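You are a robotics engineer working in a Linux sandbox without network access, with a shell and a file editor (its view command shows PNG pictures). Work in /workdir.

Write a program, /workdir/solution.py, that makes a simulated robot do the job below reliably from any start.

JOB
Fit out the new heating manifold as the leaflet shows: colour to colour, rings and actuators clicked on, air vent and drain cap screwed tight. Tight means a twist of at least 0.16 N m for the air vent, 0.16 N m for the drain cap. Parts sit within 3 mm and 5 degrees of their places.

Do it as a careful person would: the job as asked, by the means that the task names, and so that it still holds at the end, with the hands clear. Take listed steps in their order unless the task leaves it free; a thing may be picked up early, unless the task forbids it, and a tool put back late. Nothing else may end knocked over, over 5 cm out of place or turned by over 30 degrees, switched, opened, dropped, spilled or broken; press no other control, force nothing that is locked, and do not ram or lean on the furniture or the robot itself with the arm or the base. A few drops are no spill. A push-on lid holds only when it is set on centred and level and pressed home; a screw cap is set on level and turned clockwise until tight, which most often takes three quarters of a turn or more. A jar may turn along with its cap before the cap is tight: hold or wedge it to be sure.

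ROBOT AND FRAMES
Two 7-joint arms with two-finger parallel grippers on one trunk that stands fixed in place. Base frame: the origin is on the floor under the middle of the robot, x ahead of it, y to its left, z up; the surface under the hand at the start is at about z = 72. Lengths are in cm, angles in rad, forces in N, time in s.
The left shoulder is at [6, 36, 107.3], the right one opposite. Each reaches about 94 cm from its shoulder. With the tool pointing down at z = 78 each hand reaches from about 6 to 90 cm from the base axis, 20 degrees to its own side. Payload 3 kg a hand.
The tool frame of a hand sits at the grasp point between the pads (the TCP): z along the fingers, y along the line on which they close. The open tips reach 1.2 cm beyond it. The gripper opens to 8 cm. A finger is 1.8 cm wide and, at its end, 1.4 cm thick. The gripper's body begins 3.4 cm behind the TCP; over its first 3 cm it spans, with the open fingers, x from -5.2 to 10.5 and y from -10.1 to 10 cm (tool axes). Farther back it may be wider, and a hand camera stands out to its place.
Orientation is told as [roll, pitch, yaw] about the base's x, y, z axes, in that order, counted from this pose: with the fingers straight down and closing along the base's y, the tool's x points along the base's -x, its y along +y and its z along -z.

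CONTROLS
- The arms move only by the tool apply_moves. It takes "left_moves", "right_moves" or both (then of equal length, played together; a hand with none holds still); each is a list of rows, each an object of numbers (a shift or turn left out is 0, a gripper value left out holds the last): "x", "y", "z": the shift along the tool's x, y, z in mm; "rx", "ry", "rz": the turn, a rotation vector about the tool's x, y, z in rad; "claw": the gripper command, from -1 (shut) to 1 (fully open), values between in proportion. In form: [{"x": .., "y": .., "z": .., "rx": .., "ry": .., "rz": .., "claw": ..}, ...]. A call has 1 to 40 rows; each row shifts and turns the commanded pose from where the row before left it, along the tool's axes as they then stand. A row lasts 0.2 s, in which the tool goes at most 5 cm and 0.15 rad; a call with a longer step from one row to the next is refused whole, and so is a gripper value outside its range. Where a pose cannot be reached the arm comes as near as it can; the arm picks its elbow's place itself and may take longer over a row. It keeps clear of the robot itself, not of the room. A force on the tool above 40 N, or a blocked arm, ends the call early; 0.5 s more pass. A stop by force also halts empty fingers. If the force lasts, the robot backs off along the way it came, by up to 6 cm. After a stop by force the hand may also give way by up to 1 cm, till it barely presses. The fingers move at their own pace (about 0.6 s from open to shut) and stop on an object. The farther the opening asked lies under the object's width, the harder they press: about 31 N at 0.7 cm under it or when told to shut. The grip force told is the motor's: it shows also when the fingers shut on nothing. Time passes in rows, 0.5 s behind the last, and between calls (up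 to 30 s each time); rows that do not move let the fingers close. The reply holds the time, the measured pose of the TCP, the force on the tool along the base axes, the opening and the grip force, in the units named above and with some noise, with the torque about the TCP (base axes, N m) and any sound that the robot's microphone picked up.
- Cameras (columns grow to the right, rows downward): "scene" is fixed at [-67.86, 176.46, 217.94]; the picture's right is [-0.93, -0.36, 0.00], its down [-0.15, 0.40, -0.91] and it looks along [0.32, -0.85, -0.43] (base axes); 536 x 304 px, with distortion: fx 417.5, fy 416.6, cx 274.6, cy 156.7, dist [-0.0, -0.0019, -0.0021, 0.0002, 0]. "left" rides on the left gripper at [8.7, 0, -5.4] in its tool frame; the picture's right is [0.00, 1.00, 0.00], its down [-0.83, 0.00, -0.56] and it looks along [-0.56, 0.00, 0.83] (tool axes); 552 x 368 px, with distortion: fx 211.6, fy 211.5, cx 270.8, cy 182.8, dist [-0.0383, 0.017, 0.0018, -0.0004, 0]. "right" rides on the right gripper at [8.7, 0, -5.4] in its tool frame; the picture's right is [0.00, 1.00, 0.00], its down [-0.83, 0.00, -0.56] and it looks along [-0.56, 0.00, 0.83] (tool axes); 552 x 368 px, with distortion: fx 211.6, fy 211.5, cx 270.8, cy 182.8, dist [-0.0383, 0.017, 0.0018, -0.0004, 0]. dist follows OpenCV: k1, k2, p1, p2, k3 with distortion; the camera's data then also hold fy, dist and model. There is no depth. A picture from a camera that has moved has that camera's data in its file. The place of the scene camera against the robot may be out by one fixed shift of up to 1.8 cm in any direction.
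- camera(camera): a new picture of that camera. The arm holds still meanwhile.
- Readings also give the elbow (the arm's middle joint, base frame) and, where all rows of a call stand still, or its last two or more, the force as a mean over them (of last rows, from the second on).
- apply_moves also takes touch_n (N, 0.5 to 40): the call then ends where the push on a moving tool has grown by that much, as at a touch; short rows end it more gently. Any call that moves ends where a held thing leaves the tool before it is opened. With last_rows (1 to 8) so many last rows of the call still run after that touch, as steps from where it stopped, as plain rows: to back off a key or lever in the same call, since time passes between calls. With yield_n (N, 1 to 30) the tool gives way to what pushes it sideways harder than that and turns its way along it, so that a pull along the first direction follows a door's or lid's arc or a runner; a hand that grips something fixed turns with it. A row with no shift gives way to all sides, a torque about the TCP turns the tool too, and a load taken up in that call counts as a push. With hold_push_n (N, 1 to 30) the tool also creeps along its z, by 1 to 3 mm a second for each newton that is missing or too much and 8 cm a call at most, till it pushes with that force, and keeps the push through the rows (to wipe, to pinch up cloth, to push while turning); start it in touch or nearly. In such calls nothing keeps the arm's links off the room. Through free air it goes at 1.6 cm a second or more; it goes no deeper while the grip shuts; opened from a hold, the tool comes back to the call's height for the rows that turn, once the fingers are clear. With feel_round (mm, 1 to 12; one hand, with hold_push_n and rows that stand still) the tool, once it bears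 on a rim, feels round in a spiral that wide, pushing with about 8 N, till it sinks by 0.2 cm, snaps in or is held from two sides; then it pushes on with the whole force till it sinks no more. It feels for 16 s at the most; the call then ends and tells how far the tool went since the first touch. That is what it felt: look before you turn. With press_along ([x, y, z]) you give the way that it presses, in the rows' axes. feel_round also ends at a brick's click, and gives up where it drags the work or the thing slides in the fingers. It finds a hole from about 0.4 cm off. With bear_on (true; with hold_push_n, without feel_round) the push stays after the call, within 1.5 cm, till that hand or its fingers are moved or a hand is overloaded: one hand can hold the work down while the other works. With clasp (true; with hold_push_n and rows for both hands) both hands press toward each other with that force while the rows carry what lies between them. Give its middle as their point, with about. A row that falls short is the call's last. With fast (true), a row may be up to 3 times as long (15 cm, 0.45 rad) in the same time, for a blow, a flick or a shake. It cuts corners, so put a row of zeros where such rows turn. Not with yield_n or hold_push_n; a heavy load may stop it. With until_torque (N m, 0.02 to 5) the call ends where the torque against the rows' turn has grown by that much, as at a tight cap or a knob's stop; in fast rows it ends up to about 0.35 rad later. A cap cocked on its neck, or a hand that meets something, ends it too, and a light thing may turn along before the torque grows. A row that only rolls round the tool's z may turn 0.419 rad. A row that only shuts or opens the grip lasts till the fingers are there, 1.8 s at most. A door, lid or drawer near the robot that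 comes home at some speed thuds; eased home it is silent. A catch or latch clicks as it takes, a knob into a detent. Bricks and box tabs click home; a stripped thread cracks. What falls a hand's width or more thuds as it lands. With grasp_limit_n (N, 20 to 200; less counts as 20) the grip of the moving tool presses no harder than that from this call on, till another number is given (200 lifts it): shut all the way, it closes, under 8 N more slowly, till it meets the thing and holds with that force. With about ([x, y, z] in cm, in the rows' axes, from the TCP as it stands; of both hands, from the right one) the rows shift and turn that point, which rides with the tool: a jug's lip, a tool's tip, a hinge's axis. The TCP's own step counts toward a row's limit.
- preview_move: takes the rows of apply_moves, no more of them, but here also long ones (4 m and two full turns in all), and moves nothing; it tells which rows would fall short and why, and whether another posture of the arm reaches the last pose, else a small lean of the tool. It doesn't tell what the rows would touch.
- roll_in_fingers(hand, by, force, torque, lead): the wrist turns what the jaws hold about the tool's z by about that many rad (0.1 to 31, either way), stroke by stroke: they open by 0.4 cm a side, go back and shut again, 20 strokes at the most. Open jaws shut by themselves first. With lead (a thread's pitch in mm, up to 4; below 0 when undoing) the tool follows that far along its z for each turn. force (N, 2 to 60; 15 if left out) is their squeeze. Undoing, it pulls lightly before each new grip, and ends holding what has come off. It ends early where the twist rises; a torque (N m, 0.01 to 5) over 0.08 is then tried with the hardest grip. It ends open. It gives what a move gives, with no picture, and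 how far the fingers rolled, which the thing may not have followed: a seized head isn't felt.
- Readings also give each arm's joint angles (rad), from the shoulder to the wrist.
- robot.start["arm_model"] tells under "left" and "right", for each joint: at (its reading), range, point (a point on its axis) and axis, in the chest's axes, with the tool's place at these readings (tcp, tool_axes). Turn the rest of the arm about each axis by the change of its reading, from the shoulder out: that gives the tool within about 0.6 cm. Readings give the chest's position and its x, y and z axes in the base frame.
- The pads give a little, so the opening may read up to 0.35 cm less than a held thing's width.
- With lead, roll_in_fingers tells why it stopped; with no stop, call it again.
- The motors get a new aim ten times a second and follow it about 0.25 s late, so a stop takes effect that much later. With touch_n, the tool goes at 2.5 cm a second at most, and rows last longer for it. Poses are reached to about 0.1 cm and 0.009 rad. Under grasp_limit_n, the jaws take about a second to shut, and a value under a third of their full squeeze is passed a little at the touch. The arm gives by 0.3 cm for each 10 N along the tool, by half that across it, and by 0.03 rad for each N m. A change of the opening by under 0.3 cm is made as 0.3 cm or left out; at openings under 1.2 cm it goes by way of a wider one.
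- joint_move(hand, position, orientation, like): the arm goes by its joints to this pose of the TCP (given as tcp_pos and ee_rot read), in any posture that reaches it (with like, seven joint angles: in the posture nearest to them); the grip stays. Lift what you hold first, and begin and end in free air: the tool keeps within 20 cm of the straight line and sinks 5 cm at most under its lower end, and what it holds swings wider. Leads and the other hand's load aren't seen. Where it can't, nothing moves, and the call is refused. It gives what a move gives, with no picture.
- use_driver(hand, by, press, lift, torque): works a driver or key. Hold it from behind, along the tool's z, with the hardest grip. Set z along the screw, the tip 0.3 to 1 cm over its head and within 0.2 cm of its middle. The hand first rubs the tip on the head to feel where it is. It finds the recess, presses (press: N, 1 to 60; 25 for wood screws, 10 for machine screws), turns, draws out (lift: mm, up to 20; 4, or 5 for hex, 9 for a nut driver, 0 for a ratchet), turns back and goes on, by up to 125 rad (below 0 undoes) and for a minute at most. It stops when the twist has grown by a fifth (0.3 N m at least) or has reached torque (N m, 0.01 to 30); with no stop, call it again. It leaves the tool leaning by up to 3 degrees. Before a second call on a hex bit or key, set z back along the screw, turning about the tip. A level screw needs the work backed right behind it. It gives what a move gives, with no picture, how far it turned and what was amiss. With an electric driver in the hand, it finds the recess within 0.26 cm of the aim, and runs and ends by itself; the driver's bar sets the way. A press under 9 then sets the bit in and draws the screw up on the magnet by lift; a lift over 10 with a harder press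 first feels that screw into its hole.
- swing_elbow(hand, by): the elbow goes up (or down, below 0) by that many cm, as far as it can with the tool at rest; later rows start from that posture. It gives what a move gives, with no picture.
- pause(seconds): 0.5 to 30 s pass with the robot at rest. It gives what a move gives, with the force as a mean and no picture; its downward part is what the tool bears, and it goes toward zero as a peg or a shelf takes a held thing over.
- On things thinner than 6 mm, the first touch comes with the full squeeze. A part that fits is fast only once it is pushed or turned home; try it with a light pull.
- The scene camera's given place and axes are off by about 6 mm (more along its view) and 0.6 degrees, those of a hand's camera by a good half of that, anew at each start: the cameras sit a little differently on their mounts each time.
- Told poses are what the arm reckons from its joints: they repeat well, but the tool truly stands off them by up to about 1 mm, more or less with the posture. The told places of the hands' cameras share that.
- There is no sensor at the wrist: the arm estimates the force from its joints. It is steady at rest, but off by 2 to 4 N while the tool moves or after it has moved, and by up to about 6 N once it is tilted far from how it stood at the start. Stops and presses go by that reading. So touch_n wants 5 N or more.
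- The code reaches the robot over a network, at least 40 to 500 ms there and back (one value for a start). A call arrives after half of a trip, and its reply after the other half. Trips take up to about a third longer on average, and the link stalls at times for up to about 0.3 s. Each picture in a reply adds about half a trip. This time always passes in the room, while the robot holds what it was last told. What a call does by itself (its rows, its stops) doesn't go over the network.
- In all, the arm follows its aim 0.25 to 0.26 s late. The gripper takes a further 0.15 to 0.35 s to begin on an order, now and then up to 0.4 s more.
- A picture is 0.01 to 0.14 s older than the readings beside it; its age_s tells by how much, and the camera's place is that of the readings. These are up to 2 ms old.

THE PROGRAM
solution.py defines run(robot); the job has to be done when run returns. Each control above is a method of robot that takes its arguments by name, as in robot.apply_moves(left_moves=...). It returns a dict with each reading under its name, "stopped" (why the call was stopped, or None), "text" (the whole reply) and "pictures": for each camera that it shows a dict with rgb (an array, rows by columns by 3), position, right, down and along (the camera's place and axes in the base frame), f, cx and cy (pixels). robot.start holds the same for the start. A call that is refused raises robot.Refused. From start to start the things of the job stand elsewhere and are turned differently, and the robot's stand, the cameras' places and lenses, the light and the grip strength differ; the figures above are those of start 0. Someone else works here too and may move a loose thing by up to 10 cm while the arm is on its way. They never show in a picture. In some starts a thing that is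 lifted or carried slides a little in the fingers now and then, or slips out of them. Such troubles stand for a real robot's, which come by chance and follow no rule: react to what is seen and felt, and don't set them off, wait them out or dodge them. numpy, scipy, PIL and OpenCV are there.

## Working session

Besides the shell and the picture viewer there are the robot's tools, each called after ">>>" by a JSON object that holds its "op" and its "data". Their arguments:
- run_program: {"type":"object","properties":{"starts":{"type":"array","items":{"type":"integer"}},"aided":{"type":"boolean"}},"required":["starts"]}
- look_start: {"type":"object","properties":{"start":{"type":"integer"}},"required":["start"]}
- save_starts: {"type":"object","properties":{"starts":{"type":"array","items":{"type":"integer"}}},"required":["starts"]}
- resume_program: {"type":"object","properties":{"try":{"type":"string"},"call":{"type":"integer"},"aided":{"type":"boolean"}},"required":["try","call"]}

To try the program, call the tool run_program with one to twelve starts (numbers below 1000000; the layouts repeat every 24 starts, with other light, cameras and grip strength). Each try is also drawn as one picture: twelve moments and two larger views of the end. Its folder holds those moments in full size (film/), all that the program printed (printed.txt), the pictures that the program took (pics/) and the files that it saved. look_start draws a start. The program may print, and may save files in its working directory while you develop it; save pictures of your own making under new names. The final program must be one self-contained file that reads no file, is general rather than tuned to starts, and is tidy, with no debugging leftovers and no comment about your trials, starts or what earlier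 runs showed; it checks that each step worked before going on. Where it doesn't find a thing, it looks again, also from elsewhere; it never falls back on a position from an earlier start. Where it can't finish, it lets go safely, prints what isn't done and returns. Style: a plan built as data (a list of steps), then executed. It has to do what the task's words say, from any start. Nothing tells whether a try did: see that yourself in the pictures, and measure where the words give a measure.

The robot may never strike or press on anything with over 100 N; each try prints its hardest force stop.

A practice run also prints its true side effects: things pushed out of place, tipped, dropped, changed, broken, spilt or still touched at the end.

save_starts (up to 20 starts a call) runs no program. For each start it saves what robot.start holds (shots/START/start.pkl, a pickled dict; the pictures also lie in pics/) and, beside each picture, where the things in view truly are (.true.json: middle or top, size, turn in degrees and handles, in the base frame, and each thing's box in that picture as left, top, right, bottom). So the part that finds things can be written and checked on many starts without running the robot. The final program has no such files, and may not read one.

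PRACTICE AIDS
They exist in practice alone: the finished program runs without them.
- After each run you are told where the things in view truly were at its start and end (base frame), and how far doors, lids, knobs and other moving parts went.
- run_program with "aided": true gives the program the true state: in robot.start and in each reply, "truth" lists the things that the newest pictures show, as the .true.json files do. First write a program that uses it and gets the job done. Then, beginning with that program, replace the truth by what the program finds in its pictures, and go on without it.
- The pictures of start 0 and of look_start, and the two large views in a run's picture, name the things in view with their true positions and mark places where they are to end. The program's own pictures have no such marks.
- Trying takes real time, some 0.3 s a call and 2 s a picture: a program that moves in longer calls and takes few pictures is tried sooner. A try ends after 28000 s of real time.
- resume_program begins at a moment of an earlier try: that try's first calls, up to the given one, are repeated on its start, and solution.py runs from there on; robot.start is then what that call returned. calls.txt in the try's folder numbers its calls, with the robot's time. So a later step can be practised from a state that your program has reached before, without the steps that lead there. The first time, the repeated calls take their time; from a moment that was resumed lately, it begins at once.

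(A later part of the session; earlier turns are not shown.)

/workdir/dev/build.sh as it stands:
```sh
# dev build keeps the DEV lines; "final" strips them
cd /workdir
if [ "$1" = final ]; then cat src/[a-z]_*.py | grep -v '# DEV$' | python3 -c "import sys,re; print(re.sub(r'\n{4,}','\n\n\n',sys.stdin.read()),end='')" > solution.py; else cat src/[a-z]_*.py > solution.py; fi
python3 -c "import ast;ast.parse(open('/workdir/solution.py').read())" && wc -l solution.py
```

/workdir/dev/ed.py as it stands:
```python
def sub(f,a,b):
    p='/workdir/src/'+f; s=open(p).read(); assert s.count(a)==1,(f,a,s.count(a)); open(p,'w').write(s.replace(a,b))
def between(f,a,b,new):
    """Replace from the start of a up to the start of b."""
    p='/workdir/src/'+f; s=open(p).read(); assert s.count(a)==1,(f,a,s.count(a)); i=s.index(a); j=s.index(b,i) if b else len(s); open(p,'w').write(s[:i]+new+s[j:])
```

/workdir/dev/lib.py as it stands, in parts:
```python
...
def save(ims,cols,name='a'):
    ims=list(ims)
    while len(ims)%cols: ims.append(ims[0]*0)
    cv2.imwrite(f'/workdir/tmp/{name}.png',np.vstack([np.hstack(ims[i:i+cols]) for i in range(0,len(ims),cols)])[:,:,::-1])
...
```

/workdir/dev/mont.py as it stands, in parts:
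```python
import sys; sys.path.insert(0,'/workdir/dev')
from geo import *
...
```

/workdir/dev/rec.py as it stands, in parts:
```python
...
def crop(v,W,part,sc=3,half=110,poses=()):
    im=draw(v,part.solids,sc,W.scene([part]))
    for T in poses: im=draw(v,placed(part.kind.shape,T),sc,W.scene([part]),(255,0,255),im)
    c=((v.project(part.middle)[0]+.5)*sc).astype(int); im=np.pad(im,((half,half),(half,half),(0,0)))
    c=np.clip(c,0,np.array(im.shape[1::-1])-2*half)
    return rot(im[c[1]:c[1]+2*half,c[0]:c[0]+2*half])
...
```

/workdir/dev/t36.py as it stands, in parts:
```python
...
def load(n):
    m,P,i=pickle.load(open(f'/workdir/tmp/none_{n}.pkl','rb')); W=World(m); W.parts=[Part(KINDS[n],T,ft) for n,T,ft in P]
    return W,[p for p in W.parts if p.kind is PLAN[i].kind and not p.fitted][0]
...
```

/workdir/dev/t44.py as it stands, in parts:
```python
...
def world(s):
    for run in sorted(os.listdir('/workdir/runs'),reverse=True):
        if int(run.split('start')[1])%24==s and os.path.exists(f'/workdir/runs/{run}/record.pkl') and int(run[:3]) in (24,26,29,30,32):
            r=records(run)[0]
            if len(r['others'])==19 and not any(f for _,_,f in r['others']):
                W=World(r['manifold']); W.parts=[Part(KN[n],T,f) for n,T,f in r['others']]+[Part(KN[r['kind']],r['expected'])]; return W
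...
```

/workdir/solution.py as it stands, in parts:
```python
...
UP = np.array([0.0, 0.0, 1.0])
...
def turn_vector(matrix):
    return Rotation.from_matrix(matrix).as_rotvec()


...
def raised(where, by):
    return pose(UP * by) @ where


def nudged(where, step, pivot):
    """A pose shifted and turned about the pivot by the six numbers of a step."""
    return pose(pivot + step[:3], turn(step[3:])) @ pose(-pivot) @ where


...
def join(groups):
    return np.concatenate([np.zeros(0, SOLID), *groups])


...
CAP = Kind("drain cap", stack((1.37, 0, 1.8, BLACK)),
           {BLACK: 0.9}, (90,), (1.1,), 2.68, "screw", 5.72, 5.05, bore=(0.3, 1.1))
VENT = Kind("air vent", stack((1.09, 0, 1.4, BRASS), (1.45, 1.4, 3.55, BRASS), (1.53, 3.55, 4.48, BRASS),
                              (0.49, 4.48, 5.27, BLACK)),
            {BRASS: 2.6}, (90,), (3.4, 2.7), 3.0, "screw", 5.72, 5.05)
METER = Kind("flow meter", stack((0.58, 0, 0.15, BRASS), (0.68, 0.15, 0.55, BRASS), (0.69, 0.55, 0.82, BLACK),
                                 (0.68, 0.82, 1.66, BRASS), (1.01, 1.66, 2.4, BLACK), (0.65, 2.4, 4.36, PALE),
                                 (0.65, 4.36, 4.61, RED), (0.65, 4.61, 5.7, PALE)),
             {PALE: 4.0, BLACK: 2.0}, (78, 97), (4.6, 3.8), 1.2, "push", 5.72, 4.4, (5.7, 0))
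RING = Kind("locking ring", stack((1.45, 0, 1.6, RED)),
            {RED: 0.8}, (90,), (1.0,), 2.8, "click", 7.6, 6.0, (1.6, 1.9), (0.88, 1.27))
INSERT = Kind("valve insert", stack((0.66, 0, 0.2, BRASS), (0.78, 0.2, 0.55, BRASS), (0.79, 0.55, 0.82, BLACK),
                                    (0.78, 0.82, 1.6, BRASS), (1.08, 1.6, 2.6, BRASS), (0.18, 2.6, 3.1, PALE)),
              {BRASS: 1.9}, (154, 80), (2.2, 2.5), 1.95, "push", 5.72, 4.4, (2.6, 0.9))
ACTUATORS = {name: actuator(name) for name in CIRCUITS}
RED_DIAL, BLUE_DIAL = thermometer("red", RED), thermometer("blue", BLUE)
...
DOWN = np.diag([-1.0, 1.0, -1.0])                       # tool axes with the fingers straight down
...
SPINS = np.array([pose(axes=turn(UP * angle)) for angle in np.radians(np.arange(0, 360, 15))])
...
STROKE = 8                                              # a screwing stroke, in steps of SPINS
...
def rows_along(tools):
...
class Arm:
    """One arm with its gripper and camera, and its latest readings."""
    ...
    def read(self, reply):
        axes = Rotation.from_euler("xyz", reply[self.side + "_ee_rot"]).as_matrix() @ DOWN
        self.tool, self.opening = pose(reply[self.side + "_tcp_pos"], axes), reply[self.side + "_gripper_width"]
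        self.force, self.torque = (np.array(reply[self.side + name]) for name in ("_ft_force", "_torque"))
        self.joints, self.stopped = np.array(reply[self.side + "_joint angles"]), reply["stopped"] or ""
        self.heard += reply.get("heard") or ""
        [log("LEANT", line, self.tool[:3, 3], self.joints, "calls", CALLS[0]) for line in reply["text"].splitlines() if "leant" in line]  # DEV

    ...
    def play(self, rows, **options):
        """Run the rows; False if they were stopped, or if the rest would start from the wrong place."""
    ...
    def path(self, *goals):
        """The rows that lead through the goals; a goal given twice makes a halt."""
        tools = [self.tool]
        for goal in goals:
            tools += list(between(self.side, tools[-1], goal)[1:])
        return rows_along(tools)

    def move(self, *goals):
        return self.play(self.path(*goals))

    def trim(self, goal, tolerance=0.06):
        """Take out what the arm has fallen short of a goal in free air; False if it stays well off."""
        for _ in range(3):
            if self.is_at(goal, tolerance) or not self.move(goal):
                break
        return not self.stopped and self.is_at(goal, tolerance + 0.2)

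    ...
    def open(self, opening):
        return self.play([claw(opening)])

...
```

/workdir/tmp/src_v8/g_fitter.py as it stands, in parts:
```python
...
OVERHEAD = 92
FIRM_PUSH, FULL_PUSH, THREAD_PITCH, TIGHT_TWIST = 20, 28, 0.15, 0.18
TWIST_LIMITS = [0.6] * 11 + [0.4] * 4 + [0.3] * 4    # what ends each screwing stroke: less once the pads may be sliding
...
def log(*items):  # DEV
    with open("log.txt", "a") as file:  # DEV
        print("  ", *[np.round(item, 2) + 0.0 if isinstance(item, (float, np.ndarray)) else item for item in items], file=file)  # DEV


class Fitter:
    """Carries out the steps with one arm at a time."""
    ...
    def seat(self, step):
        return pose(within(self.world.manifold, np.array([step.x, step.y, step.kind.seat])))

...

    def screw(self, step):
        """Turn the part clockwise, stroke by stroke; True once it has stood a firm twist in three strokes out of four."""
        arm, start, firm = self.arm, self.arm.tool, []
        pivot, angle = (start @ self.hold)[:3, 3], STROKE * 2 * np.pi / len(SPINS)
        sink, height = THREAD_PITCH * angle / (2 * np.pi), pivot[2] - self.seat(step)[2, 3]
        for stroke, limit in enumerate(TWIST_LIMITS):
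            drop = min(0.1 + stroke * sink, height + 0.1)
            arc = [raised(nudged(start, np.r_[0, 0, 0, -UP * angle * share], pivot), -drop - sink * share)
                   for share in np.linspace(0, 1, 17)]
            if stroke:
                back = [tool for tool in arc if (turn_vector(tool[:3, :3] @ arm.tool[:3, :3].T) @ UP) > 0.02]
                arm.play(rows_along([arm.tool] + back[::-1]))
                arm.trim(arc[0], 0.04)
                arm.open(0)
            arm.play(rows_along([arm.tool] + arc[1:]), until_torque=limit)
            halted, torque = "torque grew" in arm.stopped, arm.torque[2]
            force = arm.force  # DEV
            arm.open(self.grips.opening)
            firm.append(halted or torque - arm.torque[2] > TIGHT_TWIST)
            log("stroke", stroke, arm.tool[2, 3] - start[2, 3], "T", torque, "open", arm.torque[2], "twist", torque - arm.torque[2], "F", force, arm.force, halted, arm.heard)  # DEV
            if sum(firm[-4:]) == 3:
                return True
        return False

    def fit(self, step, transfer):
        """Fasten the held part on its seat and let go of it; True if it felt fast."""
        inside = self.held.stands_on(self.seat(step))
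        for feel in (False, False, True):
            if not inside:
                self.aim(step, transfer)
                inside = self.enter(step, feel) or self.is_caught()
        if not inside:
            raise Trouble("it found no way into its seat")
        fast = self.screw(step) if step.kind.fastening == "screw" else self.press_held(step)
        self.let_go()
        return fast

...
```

```bash
cd /workdir && sed -n 103,116p runs/033_start110/calls.txt | tr '\n' ';'; cat src/[a-z]_*.py > solution.py; cat >> solution.py <<'EOF'


def run(robot):
    arm = Arm.__new__(Arm); arm.robot, arm.side, arm.heard = robot, "right", ""; arm.read(robot.start)
    def cap():
        r = robot.camera(camera="right")
        t = [t for t in r["truth"] if "drain cap" in str(t)][0]
        return t
    def yaw():
        a = arm.tool[:3, :3] @ DOWN
        return np.degrees(math.atan2(a[1, 0] - a[0, 1], a[0, 0] + a[1, 1]))
    t = cap(); print(t)
    key = [k for k in t if "turn" in k][0]
    pivot = np.array(t["middle"])
    def show(what):
        print(what, "tool %.1f" % yaw(), "cap", cap()[key], "T %.2f" % arm.torque[2], arm.stopped[:60])
    show("start")
    start = arm.tool
    def arc(angle, n=17):
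        return [nudged(start, np.r_[0, 0, 0, -UP * angle * s], pivot) for s in np.linspace(0, 1, n)]
    def probe():
        arm.open(0); show("shut")
        tools = arc(0.4, 11)
        for row in rows_along(tools):
            arm.play([row]); show(" step")
        arm.open(3.84); show("open")
        arm.move(start); arm.trim(start, 0.04)
    probe()
    for limit in (0.6, 0.4, 0.3):
        arm.open(0); show("shut")
        arm.play(rows_along([arm.tool] + arc(2.09)[1:]), until_torque=limit); show("halt %.1f" % limit)
        arm.open(3.84); show("open")
        arm.move(start); arm.trim(start, 0.04)
    probe()
EOF
```

```text
103 241.8 s apply_moves;104 244.1 s apply_moves;105 245.3 s apply_moves;106 246.9 s apply_moves;107 248.0 s apply_moves;108 249.0 s apply_moves;109 250.1 s apply_moves;110 251.5 s apply_moves;111 253.7 s apply_moves;112 255.1 s apply_moves;113 256.1 s apply_moves;114 258.4 s apply_moves;115 258.7 s camera;116 260.2 s preview_move;
```

>>> {"op": "resume_program", "data": {"try": "033_start110", "call": 113, "aided": true}}

```text
start 110: the program crashed; ended at 257 s after 1 calls; force stops 0; side effects: none; picture: runs/034_start110/film.png
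truly, at the start (base frame, cm): valve insert middle [64.6, 23.0, 74.4], turned -90.0 degrees; flow meter middle [65.4, -25.9, 75.7], turned -112.0 degrees; valve insert middle [71.4, 23.0, 74.4], turned -90.0 degrees; flow meter middle [70.0, -32.1, 75.7], turned -85.0 degrees; valve insert middle [91.8, 25.2, 73.5], turned -25.0 degrees; flow meter middle [83.4, -24.0, 75.7], turned -54.0 degrees; valve insert middle [85.0, 23.0, 74.4], turned -90.0 degrees; flow meter middle [82.5, -28.0, 75.7], turned 25.0 degrees; blue thermometer middle [65.4, 8.2, 74.3], turned -3.0 degrees; red thermometer middle [80.7, 47.8, 73.4], turned -100.0 degrees; red actuator middle [77.2, -37.3, 74.8], turned 164.0 degrees; locking ring middle [64.6, 29.8, 73.7], turned -90.0 degrees; yellow actuator middle [64.9, -33.0, 74.8], turned -58.0 degrees; locking ring middle [69.4, 31.9, 73.7], turned 104.0 degrees; green actuator middle [85.0, -36.6, 75.5], turned -90.0 degrees; locking ring middle [77.2, 25.9, 73.7], turned -74.0 degrees
truly, at the end (base frame, cm): valve insert middle [64.6, 23.0, 74.4], turned -90.0 degrees; flow meter middle [65.4, -25.9, 75.7], turned -112.0 degrees; valve insert middle [71.4, 23.0, 74.4], turned -90.0 degrees; flow meter middle [70.0, -32.1, 75.7], turned -85.0 degrees; valve insert middle [91.8, 25.2, 73.5], turned -25.0 degrees; flow meter middle [83.4, -23.9, 75.7], turned -54.0 degrees; valve insert middle [85.0, 23.0, 74.4], turned -90.0 degrees; flow meter middle [82.5, -28.0, 75.7], turned 25.0 degrees; blue thermometer middle [65.4, 8.2, 74.3], turned -2.0 degrees; red thermometer middle [80.7, 47.8, 73.4], turned -100.0 degrees; red actuator middle [77.2, -37.3, 74.8], turned 164.0 degrees; locking ring middle [64.6, 29.8, 73.7], turned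 -90.0 degrees; yellow actuator middle [64.9, -33.0, 74.8], turned -58.0 degrees; locking ring middle [69.4, 31.9, 73.7], turned 104.0 degrees; green actuator middle [85.0, -36.6, 75.5], turned -90.0 degrees; locking ring middle [77.2, 25.9, 73.7], turned -74.0 degrees
Traceback (most recent call last):
  File "solution.py", line 1771, in run
    t = cap(); print(t)
  File "solution.py", line 1766, in cap
    t = [t for t in r["truth"] if "drain cap" in str(t)][0]
        ~~~~~~~~~~~~~~~~~~~~~~~~~~~~~~~~~~~~~~~~~~~~~~~~^^^
IndexError: list index out of range
```

```bash
cd /workdir && python3 - <<'EOF'
s=open('solution.py').read()
s=s.replace('''        r = robot.camera(camera="right")
        t = [t for t in r["truth"] if "drain cap" in str(t)][0]
        return t
''','''        for name in ("right", "scene", "left"):
            r = robot.camera(camera=name)
            things = r["truth"]
            if isinstance(things, dict):
                things = [x for v in things.values() if isinstance(v, list) for x in v]
            ts = [t for t in things if "drain cap" in str(t)]
            if ts:
                return ts[0]
            print(name, str(r["truth"])[:600])
''')
open('solution.py','w').write(s)
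EOF
ls shots/0/pics; head -c 900 shots/0/pics/*right.true.json
```

```text
000_left.json
000_left.png
000_left.true.json
000_right.json
000_right.png
000_right.true.json
000_scene.json
000_scene.png
000_scene.true.json
{"time_s": 0.0, "things": [{"name": "valve insert", "centre": [76.1, 25.7, 74.4], "size": [2.0, 2.4, 3.1], "yaw": -174.0, "tilt": 0, "foot_top_z": [72.9, 76.0], "box": [494, 173, 514, 187]}, {"name": "flow meter", "centre": [61.2, -22.5, 75.7], "size": [2.1, 2.1, 5.7], "yaw": -26.0, "tilt": 0, "foot_top_z": [72.9, 78.6], "box": [280, 101, 292, 118]}, {"name": "valve insert", "centre": [67.7, 17.6, 74.4], "size": [2.0, 2.4, 3.1], "yaw": -11.0, "tilt": 0, "foot_top_z": [72.9, 76.0], "box": [479, 137, 501, 151]}, {"name": "flow meter", "centre": [71.4, -28.0, 75.7], "size": [2.1, 2.1, 5.7], "yaw": -90.0, "tilt": 0, "foot_top_z": [72.9, 78.6], "box": [251, 154, 262, 172]}, {"name": "valve insert", "centre": [80.3, 17.4, 74.4], "size": [2.0, 2.4, 3.1], "yaw": 26.0, "tilt": 0, "foot_top_z": [72.9, 76.0], "box": [449, 188, 465, 201]}, {"name": "flow meter", "centre": [75.7, -31.7, 75.7], "size"
```

```bash
cd /workdir && sed -i 's/key = \[k for k in t if "turn" in k\]\[0\]/key = "yaw"/; s/np.array(t\["middle"\])/np.array(t["centre"])/' solution.py && python3 -c "
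import json
for c in ('right','scene','left'):
    print([t['name'] for t in json.load(open(f'shots/0/pics/000_{c}.true.json'))['things']])"; grep -n "truth" runs/007_start1/solution.py | head -5
```

```text
['valve insert', 'flow meter', 'valve insert', 'flow meter', 'valve insert', 'flow meter', 'valve insert', 'flow meter', 'blue thermometer', 'red thermometer', 'red actuator', 'locking ring', 'yellow actuator', 'locking ring', 'green actuator', 'locking ring']
['valve insert', 'flow meter', 'valve insert', 'flow meter', 'valve insert', 'flow meter', 'valve insert', 'flow meter', 'blue thermometer', 'red thermometer', 'red actuator', 'locking ring', 'yellow actuator', 'locking ring', 'green actuator', 'locking ring']
['valve insert', 'flow meter', 'valve insert', 'flow meter', 'valve insert', 'flow meter', 'valve insert', 'flow meter', 'blue thermometer', 'red thermometer', 'red actuator', 'locking ring', 'yellow actuator', 'locking ring', 'green actuator', 'locking ring']
34:        pickle.dump(dict(pic=pic, truth=r.get('truth'), rd={k: v for k, v in r.items() if k not in ('pictures', 'truth')}), open(name + '.pkl', 'wb'))
42:              {k: v for k, v in l.items() if not k.startswith(('left_', 'right_', 'chest', 'head', 'right joints', 'left joints')) and k not in ('t', 'text', 'truth', 'pictures', 'stopped')})
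```

>>> {"op": "resume_program", "data": {"try": "033_start110", "call": 113, "aided": true}}

```text
start 110: the program crashed; ended at 258 s after 3 calls; force stops 0; side effects: none; picture: runs/035_start110/film.png
truly, at the start (base frame, cm): valve insert middle [64.6, 23.0, 74.4], turned -90.0 degrees; flow meter middle [65.4, -25.9, 75.7], turned -112.0 degrees; valve insert middle [71.4, 23.0, 74.4], turned -90.0 degrees; flow meter middle [70.0, -32.1, 75.7], turned -85.0 degrees; valve insert middle [91.8, 25.2, 73.5], turned -25.0 degrees; flow meter middle [83.4, -24.0, 75.7], turned -54.0 degrees; valve insert middle [85.0, 23.0, 74.4], turned -90.0 degrees; flow meter middle [82.5, -28.0, 75.7], turned 25.0 degrees; blue thermometer middle [65.4, 8.2, 74.3], turned -3.0 degrees; red thermometer middle [80.7, 47.8, 73.4], turned -100.0 degrees; red actuator middle [77.2, -37.3, 74.8], turned 164.0 degrees; locking ring middle [64.6, 29.8, 73.7], turned -90.0 degrees; yellow actuator middle [64.9, -33.0, 74.8], turned -58.0 degrees; locking ring middle [69.4, 31.9, 73.7], turned 104.0 degrees; green actuator middle [85.0, -36.6, 75.5], turned -90.0 degrees; locking ring middle [77.2, 25.9, 73.7], turned -74.0 degrees
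truly, at the end (base frame, cm): valve insert middle [64.6, 23.0, 74.4], turned -90.0 degrees; flow meter middle [65.4, -25.9, 75.7], turned -112.0 degrees; valve insert middle [71.4, 23.0, 74.4], turned -90.0 degrees; flow meter middle [70.0, -32.1, 75.7], turned -85.0 degrees; valve insert middle [91.8, 25.2, 73.5], turned -25.0 degrees; flow meter middle [83.4, -23.9, 75.7], turned -54.0 degrees; valve insert middle [85.0, 23.0, 74.4], turned -90.0 degrees; flow meter middle [82.5, -28.0, 75.7], turned 25.0 degrees; blue thermometer middle [65.4, 8.2, 74.3], turned -2.0 degrees; red thermometer middle [80.7, 47.8, 73.4], turned -100.0 degrees; red actuator middle [77.2, -37.3, 74.8], turned 164.0 degrees; locking ring middle [64.6, 29.8, 73.7], turned -90.0 degrees; yellow actuator middle [64.9, -33.0, 74.8], turned -58.0 degrees; locking ring middle [69.4, 31.9, 73.7], turned 104.0 degrees; green actuator middle [85.0, -36.6, 75.5], turned -90.0 degrees; locking ring middle [77.2, 25.9, 73.7], turned -74.0 degrees
right [{'name': 'valve insert', 'centre': [64.6, 23.0, 74.4], 'size': [2.0, 2.4, 3.1], 'yaw': -90.0, 'tilt': 0, 'foot_top_z': [72.9, 76.0]}, {'name': 'flow meter', 'centre': [65.4, -25.9, 75.7], 'size': [2.1, 2.1, 5.7], 'yaw': -112.0, 'tilt': 0, 'foot_top_z': [72.9, 78.6]}, {'name': 'valve insert', 'centre': [71.4, 23.0, 74.4], 'size': [2.0, 2.4, 3.1], 'yaw': -90.0, 'tilt': 0, 'foot_top_z': [72.9, 76.0]}, {'name': 'flow meter', 'centre': [70.0, -32.1, 75.7], 'size': [2.1, 2.1, 5.7], 'yaw': -85.0, 'tilt': 0, 'foot_top_z': [72.9, 78.6]}, {'name': 'valve insert', 'centre': [91.8, 25.2, 73.5], 'size': [
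scene [{'name': 'valve insert', 'centre': [64.6, 23.0, 74.4], 'size': [2.0, 2.4, 3.1], 'yaw': -90.0, 'tilt': 0, 'foot_top_z': [72.9, 76.0]}, {'name': 'flow meter', 'centre': [65.4, -25.9, 75.7], 'size': [2.1, 2.1, 5.7], 'yaw': -112.0, 'tilt': 0, 'foot_top_z': [72.9, 78.6]}, {'name': 'valve insert', 'centre': [71.4, 23.0, 74.4], 'size': [2.0, 2.4, 3.1], 'yaw': -90.0, 'tilt': 0, 'foot_top_z': [72.9, 76.0]}, {'name': 'flow meter', 'centre': [70.0, -32.1, 75.7], 'size': [2.1, 2.1, 5.7], 'yaw': -85.0, 'tilt': 0, 'foot_top_z': [72.9, 78.6]}, {'name': 'valve insert', 'centre': [91.8, 25.2, 73.5], 'size': [
left [{'name': 'valve insert', 'centre': [64.6, 23.0, 74.4], 'size': [2.0, 2.4, 3.1], 'yaw': -90.0, 'tilt': 0, 'foot_top_z': [72.9, 76.0]}, {'name': 'flow meter', 'centre': [65.4, -25.9, 75.7], 'size': [2.1, 2.1, 5.7], 'yaw': -112.0, 'tilt': 0, 'foot_top_z': [72.9, 78.6]}, {'name': 'valve insert', 'centre': [71.4, 23.0, 74.4], 'size': [2.0, 2.4, 3.1], 'yaw': -90.0, 'tilt': 0, 'foot_top_z': [72.9, 76.0]}, {'name': 'flow meter', 'centre': [70.0, -32.1, 75.7], 'size': [2.1, 2.1, 5.7], 'yaw': -85.0, 'tilt': 0, 'foot_top_z': [72.9, 78.6]}, {'name': 'valve insert', 'centre': [91.8, 25.2, 73.5], 'size': [
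None
Traceback (most recent call last):
  File "solution.py", line 1779, in run
    pivot = np.array(t["centre"])
                     ~^^^^^^^^^^
TypeError: 'NoneType' object is not subscriptable
```

```bash
cd /workdir && cat > dev/twist_test.py <<'EOF'


def run(robot):
    arm = Arm.__new__(Arm); arm.robot, arm.side, arm.heard = robot, "right", ""; arm.read(robot.start)
    wide = arm.opening
    def yaw():
        a = arm.tool[:3, :3] @ DOWN
        return np.degrees(math.atan2(a[1, 0] - a[0, 1], a[0, 0] + a[1, 1]))
    start = arm.tool
    pivot = start[:3, 3] + 0.5 * start[:3, 2]
    print(pivot, wide)
    y0 = yaw()
    def show(what):
        print(what, "%.1f T %.2f" % (yaw() - y0, arm.torque[2]), arm.stopped[:90])
    def arc(angle, n=17):
        return [nudged(start, np.r_[0, 0, 0, -UP * angle * s], pivot) for s in np.linspace(0, 1, n)]
    def back():
        arm.open(wide); show("open")
        arm.move(start); arm.move(start); arm.move(start); robot.camera(camera="right"); show("picture")
    def probe(angle, shut=True):
        if shut:
            arm.open(0); show("shut")
        out = []
        for row in rows_along(arc(angle, 15)):
            arm.play([row]); out.append("%.1f:%.2f" % (yaw() - y0, arm.torque[2]))
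        print(" ".join(out))
        back()
    robot.camera(camera="right")
    probe(0.28, False)
    probe(0.28)
    for limit in (0.6, 0.4, 0.3):
        arm.open(0); show("shut")
        arm.play(rows_along([arm.tool] + arc(2.09)[1:]), until_torque=limit); show("halt %.1f" % limit)
        back()
    probe(-0.28, False)
    probe(-0.28)
EOF
cat src/[a-z]_*.py dev/twist_test.py > solution.py
```

```text
(no output)
```

>>> {"op": "resume_program", "data": {"try": "033_start110", "call": 113, "aided": true}}

```text
start 110: the program ran to its end; ended at 371 s after 100 calls; force stops 0; side effects: none; picture: runs/036_start110/film.png
truly, at the start (base frame, cm): valve insert middle [64.6, 23.0, 74.4], turned -90.0 degrees; flow meter middle [65.4, -25.9, 75.7], turned -112.0 degrees; valve insert middle [71.4, 23.0, 74.4], turned -90.0 degrees; flow meter middle [70.0, -32.1, 75.7], turned -85.0 degrees; valve insert middle [91.8, 25.2, 73.5], turned -25.0 degrees; flow meter middle [83.4, -24.0, 75.7], turned -54.0 degrees; valve insert middle [85.0, 23.0, 74.4], turned -90.0 degrees; flow meter middle [82.5, -28.0, 75.7], turned 25.0 degrees; blue thermometer middle [65.4, 8.2, 74.3], turned -3.0 degrees; red thermometer middle [80.7, 47.8, 73.4], turned -100.0 degrees; red actuator middle [77.2, -37.3, 74.8], turned 164.0 degrees; locking ring middle [64.6, 29.8, 73.7], turned -90.0 degrees; yellow actuator middle [64.9, -33.0, 74.8], turned -58.0 degrees; locking ring middle [69.4, 31.9, 73.7], turned 104.0 degrees; green actuator middle [85.0, -36.6, 75.5], turned -90.0 degrees; locking ring middle [77.2, 25.9, 73.7], turned -74.0 degrees
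truly, at the end (base frame, cm): valve insert middle [64.6, 23.0, 74.4], turned -90.0 degrees; flow meter middle [65.4, -25.9, 75.7], turned -113.0 degrees; valve insert middle [71.4, 23.0, 74.4], turned -90.0 degrees; flow meter middle [70.0, -32.1, 75.7], turned -85.0 degrees; valve insert middle [91.8, 25.2, 73.5], turned -25.0 degrees; flow meter middle [83.4, -23.9, 75.7], turned -54.0 degrees; valve insert middle [85.0, 23.0, 74.4], turned -90.0 degrees; flow meter middle [82.5, -28.0, 75.7], turned 25.0 degrees; blue thermometer middle [65.4, 8.2, 74.3], turned -3.0 degrees; red thermometer middle [80.7, 47.8, 73.4], turned -100.0 degrees; red actuator middle [77.2, -37.3, 74.8], turned 164.0 degrees; locking ring middle [64.6, 29.8, 73.7], turned -90.0 degrees; yellow actuator middle [64.9, -33.0, 74.8], turned -58.0 degrees; locking ring middle [69.4, 31.9, 73.7], turned 104.0 degrees; green actuator middle [85.0, -36.6, 75.5], turned -90.0 degrees; locking ring middle [77.2, 25.9, 73.7], turned -74.0 degrees
[ 74.74694622 -13.93394509  79.25415448] 3.85
-1.4:-0.03 -2.4:0.04 -3.7:0.02 -4.7:-0.07 -5.7:-0.02 -7.1:-0.07 -8.1:0.01 -9.4:0.01 -10.5:-0.03 -11.4:-0.03 -12.8:-0.02 -13.8:-0.07 -15.2:-0.05 -16.2:-0.08
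open -16.2 T -0.08 
picture 0.3 T 0.03 
shut 0.3 T 0.02 
-0.2:0.28 -0.7:0.54 -2.1:0.38 -3.4:0.36 -4.8:0.39 -5.9:0.38 -6.8:0.36 -8.3:0.34 -9.4:0.30 -10.5:0.34 -11.6:0.30 -12.7:0.32 -13.8:0.24 -15.2:0.28
open -15.8 T -0.08 
picture -0.2 T 0.11 
shut -0.2 T 0.03 
halt 0.6 -118.8 T 0.49 
open -118.8 T 0.01 
picture 0.1 T -0.08 
shut 0.1 T -0.05 
halt 0.4 -1.1 T -0.11 stopped in row 2 (right hand): the torque grew by the amount asked; the commanded pose is 
open -1.1 T -0.07 
picture 0.2 T 0.00 
shut 0.2 T -0.01 
halt 0.3 -1.2 T -0.14 stopped in row 2 (right hand): the torque grew by the amount asked; the commanded pose is 
open -1.2 T -0.09 
picture 0.4 T -0.01 
1.4:0.02 2.6:-0.06 3.6:-0.09 4.9:-0.05 5.9:-0.11 7.3:-0.07 8.3:-0.05 9.3:0.01 10.6:-0.07 11.6:-0.01 13.0:0.09 14.0:-0.03 15.2:-0.01 16.2:-0.05
open 16.2 T -0.05 
picture 0.1 T -0.10 
shut 0.1 T -0.13 
0.6:-0.29 1.8:-0.26 2.9:-0.39 4.1:-0.28 5.2:-0.31 6.3:-0.33 7.8:-0.42 8.9:-0.39 10.0:-0.26 11.3:-0.31 12.3:-0.29 13.5:-0.27 14.8:-0.22 16.0:-0.34
open 16.0 T -0.16 
picture 0.1 T -0.16
```

```bash
cd /workdir && bash dev/build.sh && python3 - <<'EOF'
from PIL import Image
import glob,numpy as np
fs=sorted(glob.glob('/workdir/runs/036_start110/pics/*right.png'),key=lambda f:int(f.split('/')[-1].split('_')[0]))
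print(len(fs))
W=Image.new('RGB',(4*400,2*400))
for i,f in enumerate(fs[-8:]):
    a=np.array(Image.open(f).convert('RGB').crop((225,190,325,290)).resize((400,400),Image.BICUBIC)).astype(float)
    W.paste(Image.fromarray(np.clip(255*(a/160)**0.8,0,255).astype(np.uint8)),((i%4)*400,(i//4)*400))
W.save('/workdir/tmp/a.png')
EOF
```

```text
1759 solution.py
8
```

View /workdir/tmp/a.png

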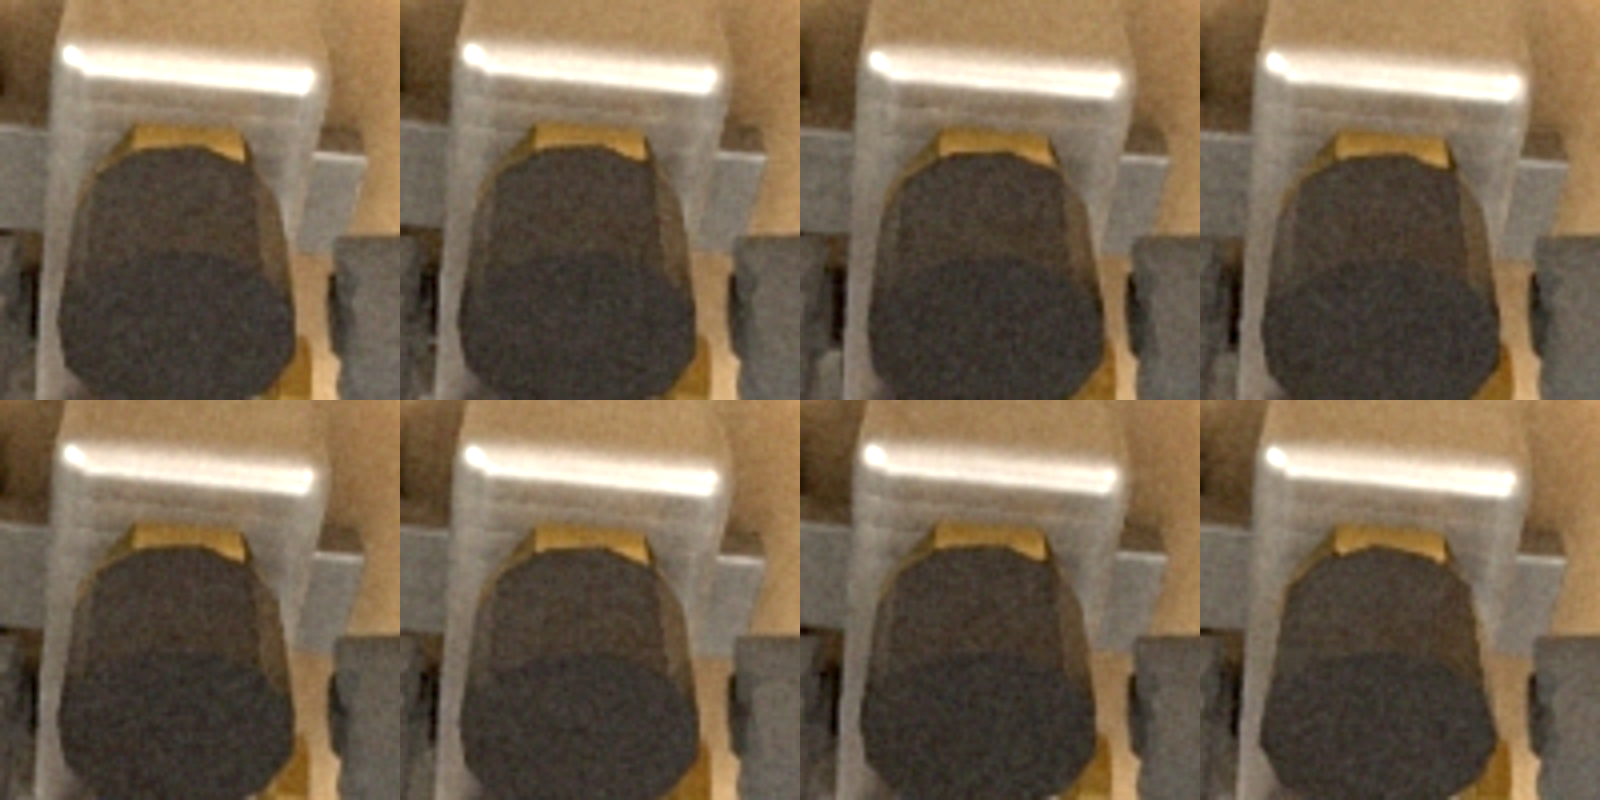

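```bash
cd /workdir && sed -n 195,202p runs/033_start110/calls.txt | tr '\n' ';'; cat src/[a-z]_*.py dev/twist_test.py > solution.py
```

```text
195 418.4 s apply_moves;196 420.3 s apply_moves;197 422.6 s apply_moves;198 424.0 s apply_moves;199 425.1 s apply_moves;200 427.3 s apply_moves;201 427.6 s camera;202 433.9 s apply_moves;
```

>>> {"op": "resume_program", "data": {"try": "033_start110", "call": 199, "aided": true}}

```text
start 110: the program ran to its end; ended at 538 s after 100 calls; force stops 0; side effects: none; picture: runs/037_start110/film.png
truly, at the start (base frame, cm): valve insert middle [64.6, 23.0, 74.4], turned -90.0 degrees; flow meter middle [65.4, -25.9, 75.7], turned -112.0 degrees; valve insert middle [71.4, 23.0, 74.4], turned -90.0 degrees; flow meter middle [70.0, -32.1, 75.7], turned -85.0 degrees; valve insert middle [91.8, 25.2, 73.5], turned -25.0 degrees; flow meter middle [83.4, -24.0, 75.7], turned -54.0 degrees; valve insert middle [85.0, 23.0, 74.4], turned -90.0 degrees; flow meter middle [82.5, -28.0, 75.7], turned 25.0 degrees; blue thermometer middle [65.4, 8.2, 74.3], turned -3.0 degrees; red thermometer middle [80.7, 47.8, 73.4], turned -100.0 degrees; red actuator middle [77.2, -37.3, 74.8], turned 164.0 degrees; locking ring middle [64.6, 29.8, 73.7], turned -90.0 degrees; yellow actuator middle [64.9, -33.0, 74.8], turned -58.0 degrees; locking ring middle [69.4, 31.9, 73.7], turned 104.0 degrees; green actuator middle [85.0, -36.6, 75.5], turned -90.0 degrees; locking ring middle [77.2, 25.9, 73.7], turned -74.0 degrees
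truly, at the end (base frame, cm): valve insert middle [64.6, 23.0, 74.4], turned -90.0 degrees; flow meter middle [65.4, -25.9, 75.7], turned -113.0 degrees; valve insert middle [71.4, 23.0, 74.4], turned -90.0 degrees; flow meter middle [70.0, -32.1, 75.7], turned -85.0 degrees; valve insert middle [91.8, 25.2, 73.5], turned -25.0 degrees; flow meter middle [83.4, -24.0, 75.7], turned -54.0 degrees; valve insert middle [85.0, 23.0, 74.4], turned -90.0 degrees; flow meter middle [82.5, -28.0, 75.7], turned 25.0 degrees; blue thermometer middle [65.4, 8.2, 74.3], turned -3.0 degrees; red thermometer middle [80.7, 47.8, 73.4], turned -100.0 degrees; red actuator middle [77.2, -37.3, 74.8], turned 164.0 degrees; locking ring middle [64.6, 29.8, 73.7], turned -90.0 degrees; yellow actuator middle [64.9, -33.1, 74.8], turned -58.0 degrees; locking ring middle [69.4, 31.9, 73.7], turned 104.0 degrees; green actuator middle [85.0, -36.6, 75.5], turned -90.0 degrees; locking ring middle [77.2, 25.9, 73.7], turned -74.0 degrees
[ 82.7290236  -14.06675624  81.3050822 ] 4.21
-1.0:-0.07 -2.3:-0.01 -3.3:-0.09 -4.3:-0.10 -5.7:0.03 -6.6:0.01 -8.1:-0.04 -9.0:-0.07 -10.0:0.05 -11.5:0.05 -12.5:-0.12 -13.7:0.04 -14.7:0.02 -16.0:0.03
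open -16.0 T 0.02 
picture 0.1 T -0.05 
shut 0.1 T -0.11 
-0.4:0.32 -1.5:0.26 -2.7:0.27 -3.5:0.48 -4.7:0.50 -5.9:0.43 -7.2:0.58 -7.9:0.42 -9.1:0.47 -10.6:0.48 -11.7:0.37 -12.9:0.49 -13.8:0.45 -15.4:0.36
open -15.9 T 0.02 
picture -0.0 T -0.01 
shut -0.0 T 0.03 
halt 0.6 -60.4 T -0.27 stopped in row 10 (right hand): the torque grew by the amount asked; the commanded pose is
open -59.9 T -0.09 
picture -0.1 T 0.00 
shut -0.1 T -0.02 
halt 0.4 -7.7 T -0.30 stopped in row 3 (right hand): the torque grew by the amount asked; the commanded pose is 
open -7.2 T -0.07 
picture 0.2 T -0.01 
shut 0.2 T -0.03 
halt 0.3 -4.6 T -0.10 stopped in row 2 (right hand): the torque grew by the amount asked; the commanded pose is 
open -4.2 T 0.06 
picture -0.5 T -0.09 
0.9:-0.01 1.8:0.12 2.9:0.08 4.2:-0.02 5.2:0.10 6.7:0.03 7.6:0.02 8.6:-0.03 10.0:0.00 11.0:0.02 12.0:-0.13 13.4:-0.04 14.3:0.00 15.7:0.01
open 15.7 T 0.00 
picture -0.2 T 0.03 
shut -0.2 T 0.01 
0.6:-0.39 1.8:-0.30 2.9:-0.32 4.0:-0.28 5.2:-0.27 6.4:-0.11 7.5:-0.05 8.8:-0.10 10.0:-0.07 10.9:-0.10 12.3:-0.11 13.2:-0.04 14.7:-0.06 15.6:-0.10
open 16.1 T 0.01 
picture 0.2 T 0.01
```

```bash
cd /workdir && bash dev/build.sh && cat > dev/crops.py <<'EOF'
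from PIL import Image, ImageDraw
import glob,numpy as np,sys
fs=sorted(glob.glob(f'/workdir/runs/{sys.argv[1]}/pics/*right.png'),key=lambda f:int(f.split('/')[-1].split('_')[0]))
x,y,s=map(int,sys.argv[2:5]); n=len(fs)
W=Image.new('RGB',(4*400,((n+3)//4)*400))
for i,f in enumerate(fs):
    a=np.array(Image.open(f).convert('RGB').crop((x-s,y-s,x+s,y+s)).resize((400,400),Image.BICUBIC)).astype(float)
    W.paste(Image.fromarray(np.clip(255*(a/200)**0.8,0,255).astype(np.uint8)),((i%4)*400,(i//4)*400))
W.save('/workdir/tmp/a.png')
EOF
python3 dev/crops.py 037_start110 275 235 75
```

```text
1759 solution.py
```

View /workdir/tmp/a.png

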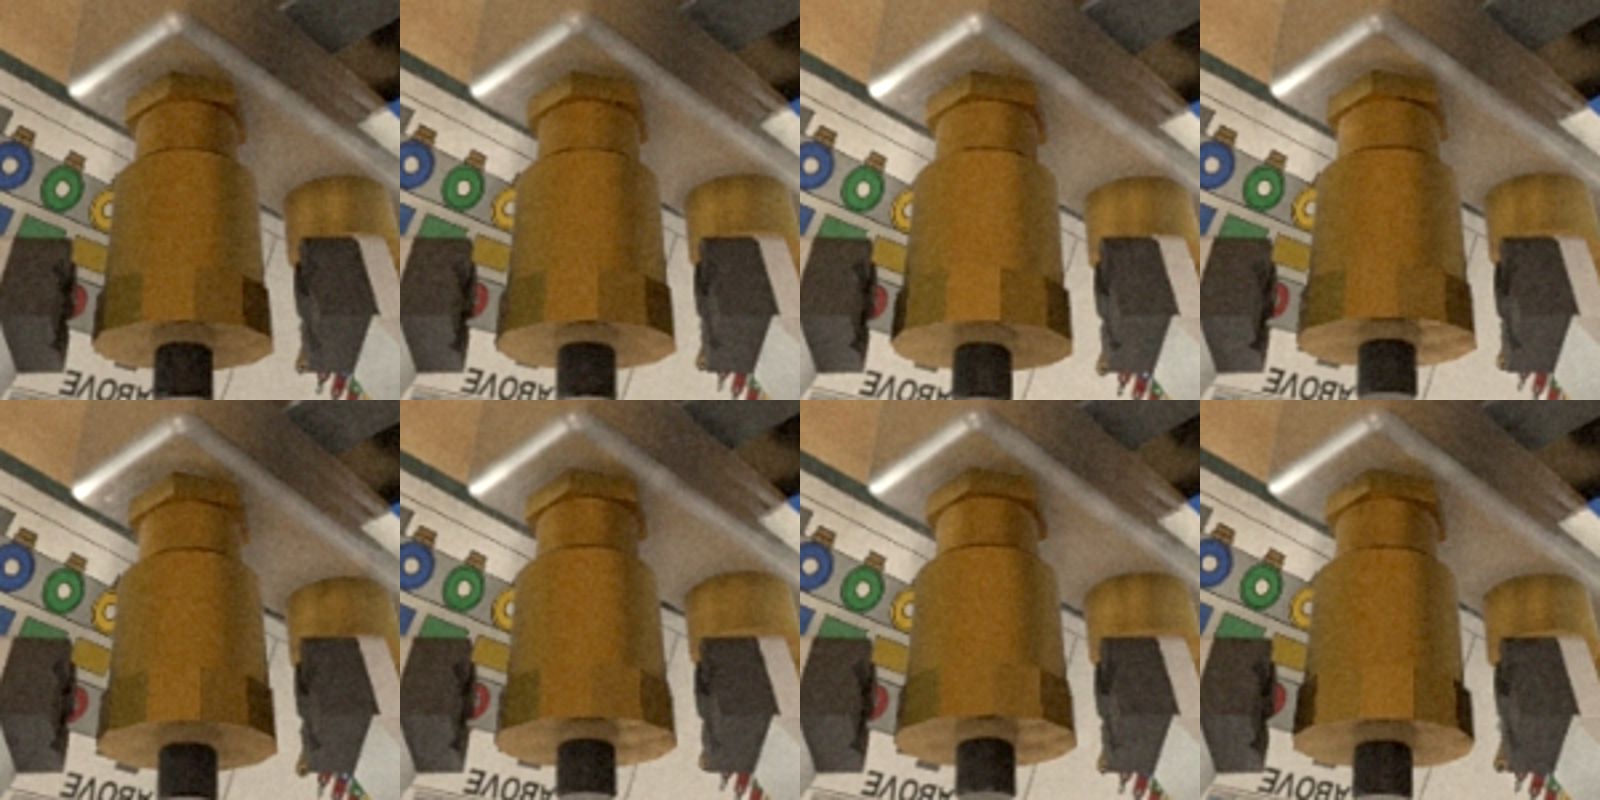

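```bash
cd /workdir && cat > /tmp/e4.py <<'EOF'
import sys; sys.path.insert(0,'/workdir/dev')
from ed import *
between('g_fitter.py','    def screw(self, step):','    def fit(self, step, transfer):','''    def run_down(self, rows, limit):
        """Turn the gripped part through the rows and open the fingers; True if it resisted."""
        arm = self.arm
        arm.play(rows, until_torque=limit)
        halted, torque = "torque grew" in arm.stopped, arm.torque[2]
        arm.open(self.grips.opening)
        log("stroke", arm.tool[2, 3], "twist", torque - arm.torque[2], halted, arm.heard)  # DEV
        return halted or torque - arm.torque[2] > TIGHT_TWIST

    def tighten(self, rows):
        """Twist the gripped part on without a halt, whose rebound would ease it; True if it stood a tight twist.

        The same motion with open fingers tells what the arm reads without a load."""
        arm, torques = self.arm, []
        for count, row in enumerate(rows[:10]):
            if count == 6:
                arm.open(self.grips.opening)
            arm.play([row])
            torques.append(arm.torque[2])
        log("tighten", np.mean(torques[2:6]) - np.mean(torques[6:]), np.array(torques), arm.heard)  # DEV
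        return np.mean(torques[2:6]) - np.mean(torques[6:]) > TIGHT_TWIST

    def screw(self, step):
        """Turn the part clockwise, stroke by stroke, till it has resisted twice; True if it then proves tight."""
        arm, start, firm = self.arm, self.arm.tool, []
        pivot, angle = (start @ self.hold)[:3, 3], STROKE * 2 * np.pi / len(SPINS)
        sink, height = THREAD_PITCH * angle / (2 * np.pi), pivot[2] - self.seat(step)[2, 3]
        for stroke, limit in enumerate(TWIST_LIMITS):
            drop = min(0.1 + stroke * sink, height + 0.1)
            arc = [raised(nudged(start, np.r_[0, 0, 0, -UP * angle * share], pivot), -drop - sink * share)
                   for share in np.linspace(0, 1, 17)]
            if stroke:
                back = [tool for tool in arc if (turn_vector(tool[:3, :3] @ arm.tool[:3, :3].T) @ UP) > 0.02]
                arm.play(rows_along([arm.tool] + back[::-1]))
                arm.trim(arc[0], 0.04)
                arm.open(0)
            rows = rows_along([arm.tool] + arc[1:])
            if sum(firm[-3:]) < 2:
                firm.append(self.run_down(rows, limit))
            elif self.tighten(rows):
                return True
            else:
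                firm = [True]
        return False

''')
sub('g_fitter.py','20, 28, 0.15, 0.18','20, 28, 0.15, 0.2')
EOF
python3 /tmp/e4.py && cat > dev/twist_test2.py <<'EOF'


PLAN = PLAN[:2]
_missing = Fitter.missing
def missing(self):
    kinds = [CAP, VENT] + [METER, RING, INSERT] * 4 + list(ACTUATORS.values()) + [RED_DIAL, BLUE_DIAL]
    for part in self.world.parts:
        kinds.remove(part.kind)
    return kinds
Fitter.missing = missing
_screw = Fitter.screw
def screw(self, step):
    arm = self.arm
    pivot = (arm.tool @ self.hold)[:3, 3]
    done = _screw(self, step)
    start, out = arm.tool, []
    rows = rows_along([nudged(start, np.r_[0, 0, 0, UP * 0.035 * k], pivot) for k in range(21)])
    for k, row in enumerate(rows):
        if k == 5:
            arm.open(0)
        arm.play([row]); out.append(arm.torque[2])
    print(step.kind.name, done, "undo by 2 deg steps:", np.round(np.mean(out[:5]) - np.array(out[5:]), 2).tolist())
    return done
Fitter.screw = screw
EOF
cat src/[a-z]_*.py dev/twist_test2.py > solution.py
```

```text
(no output)
```

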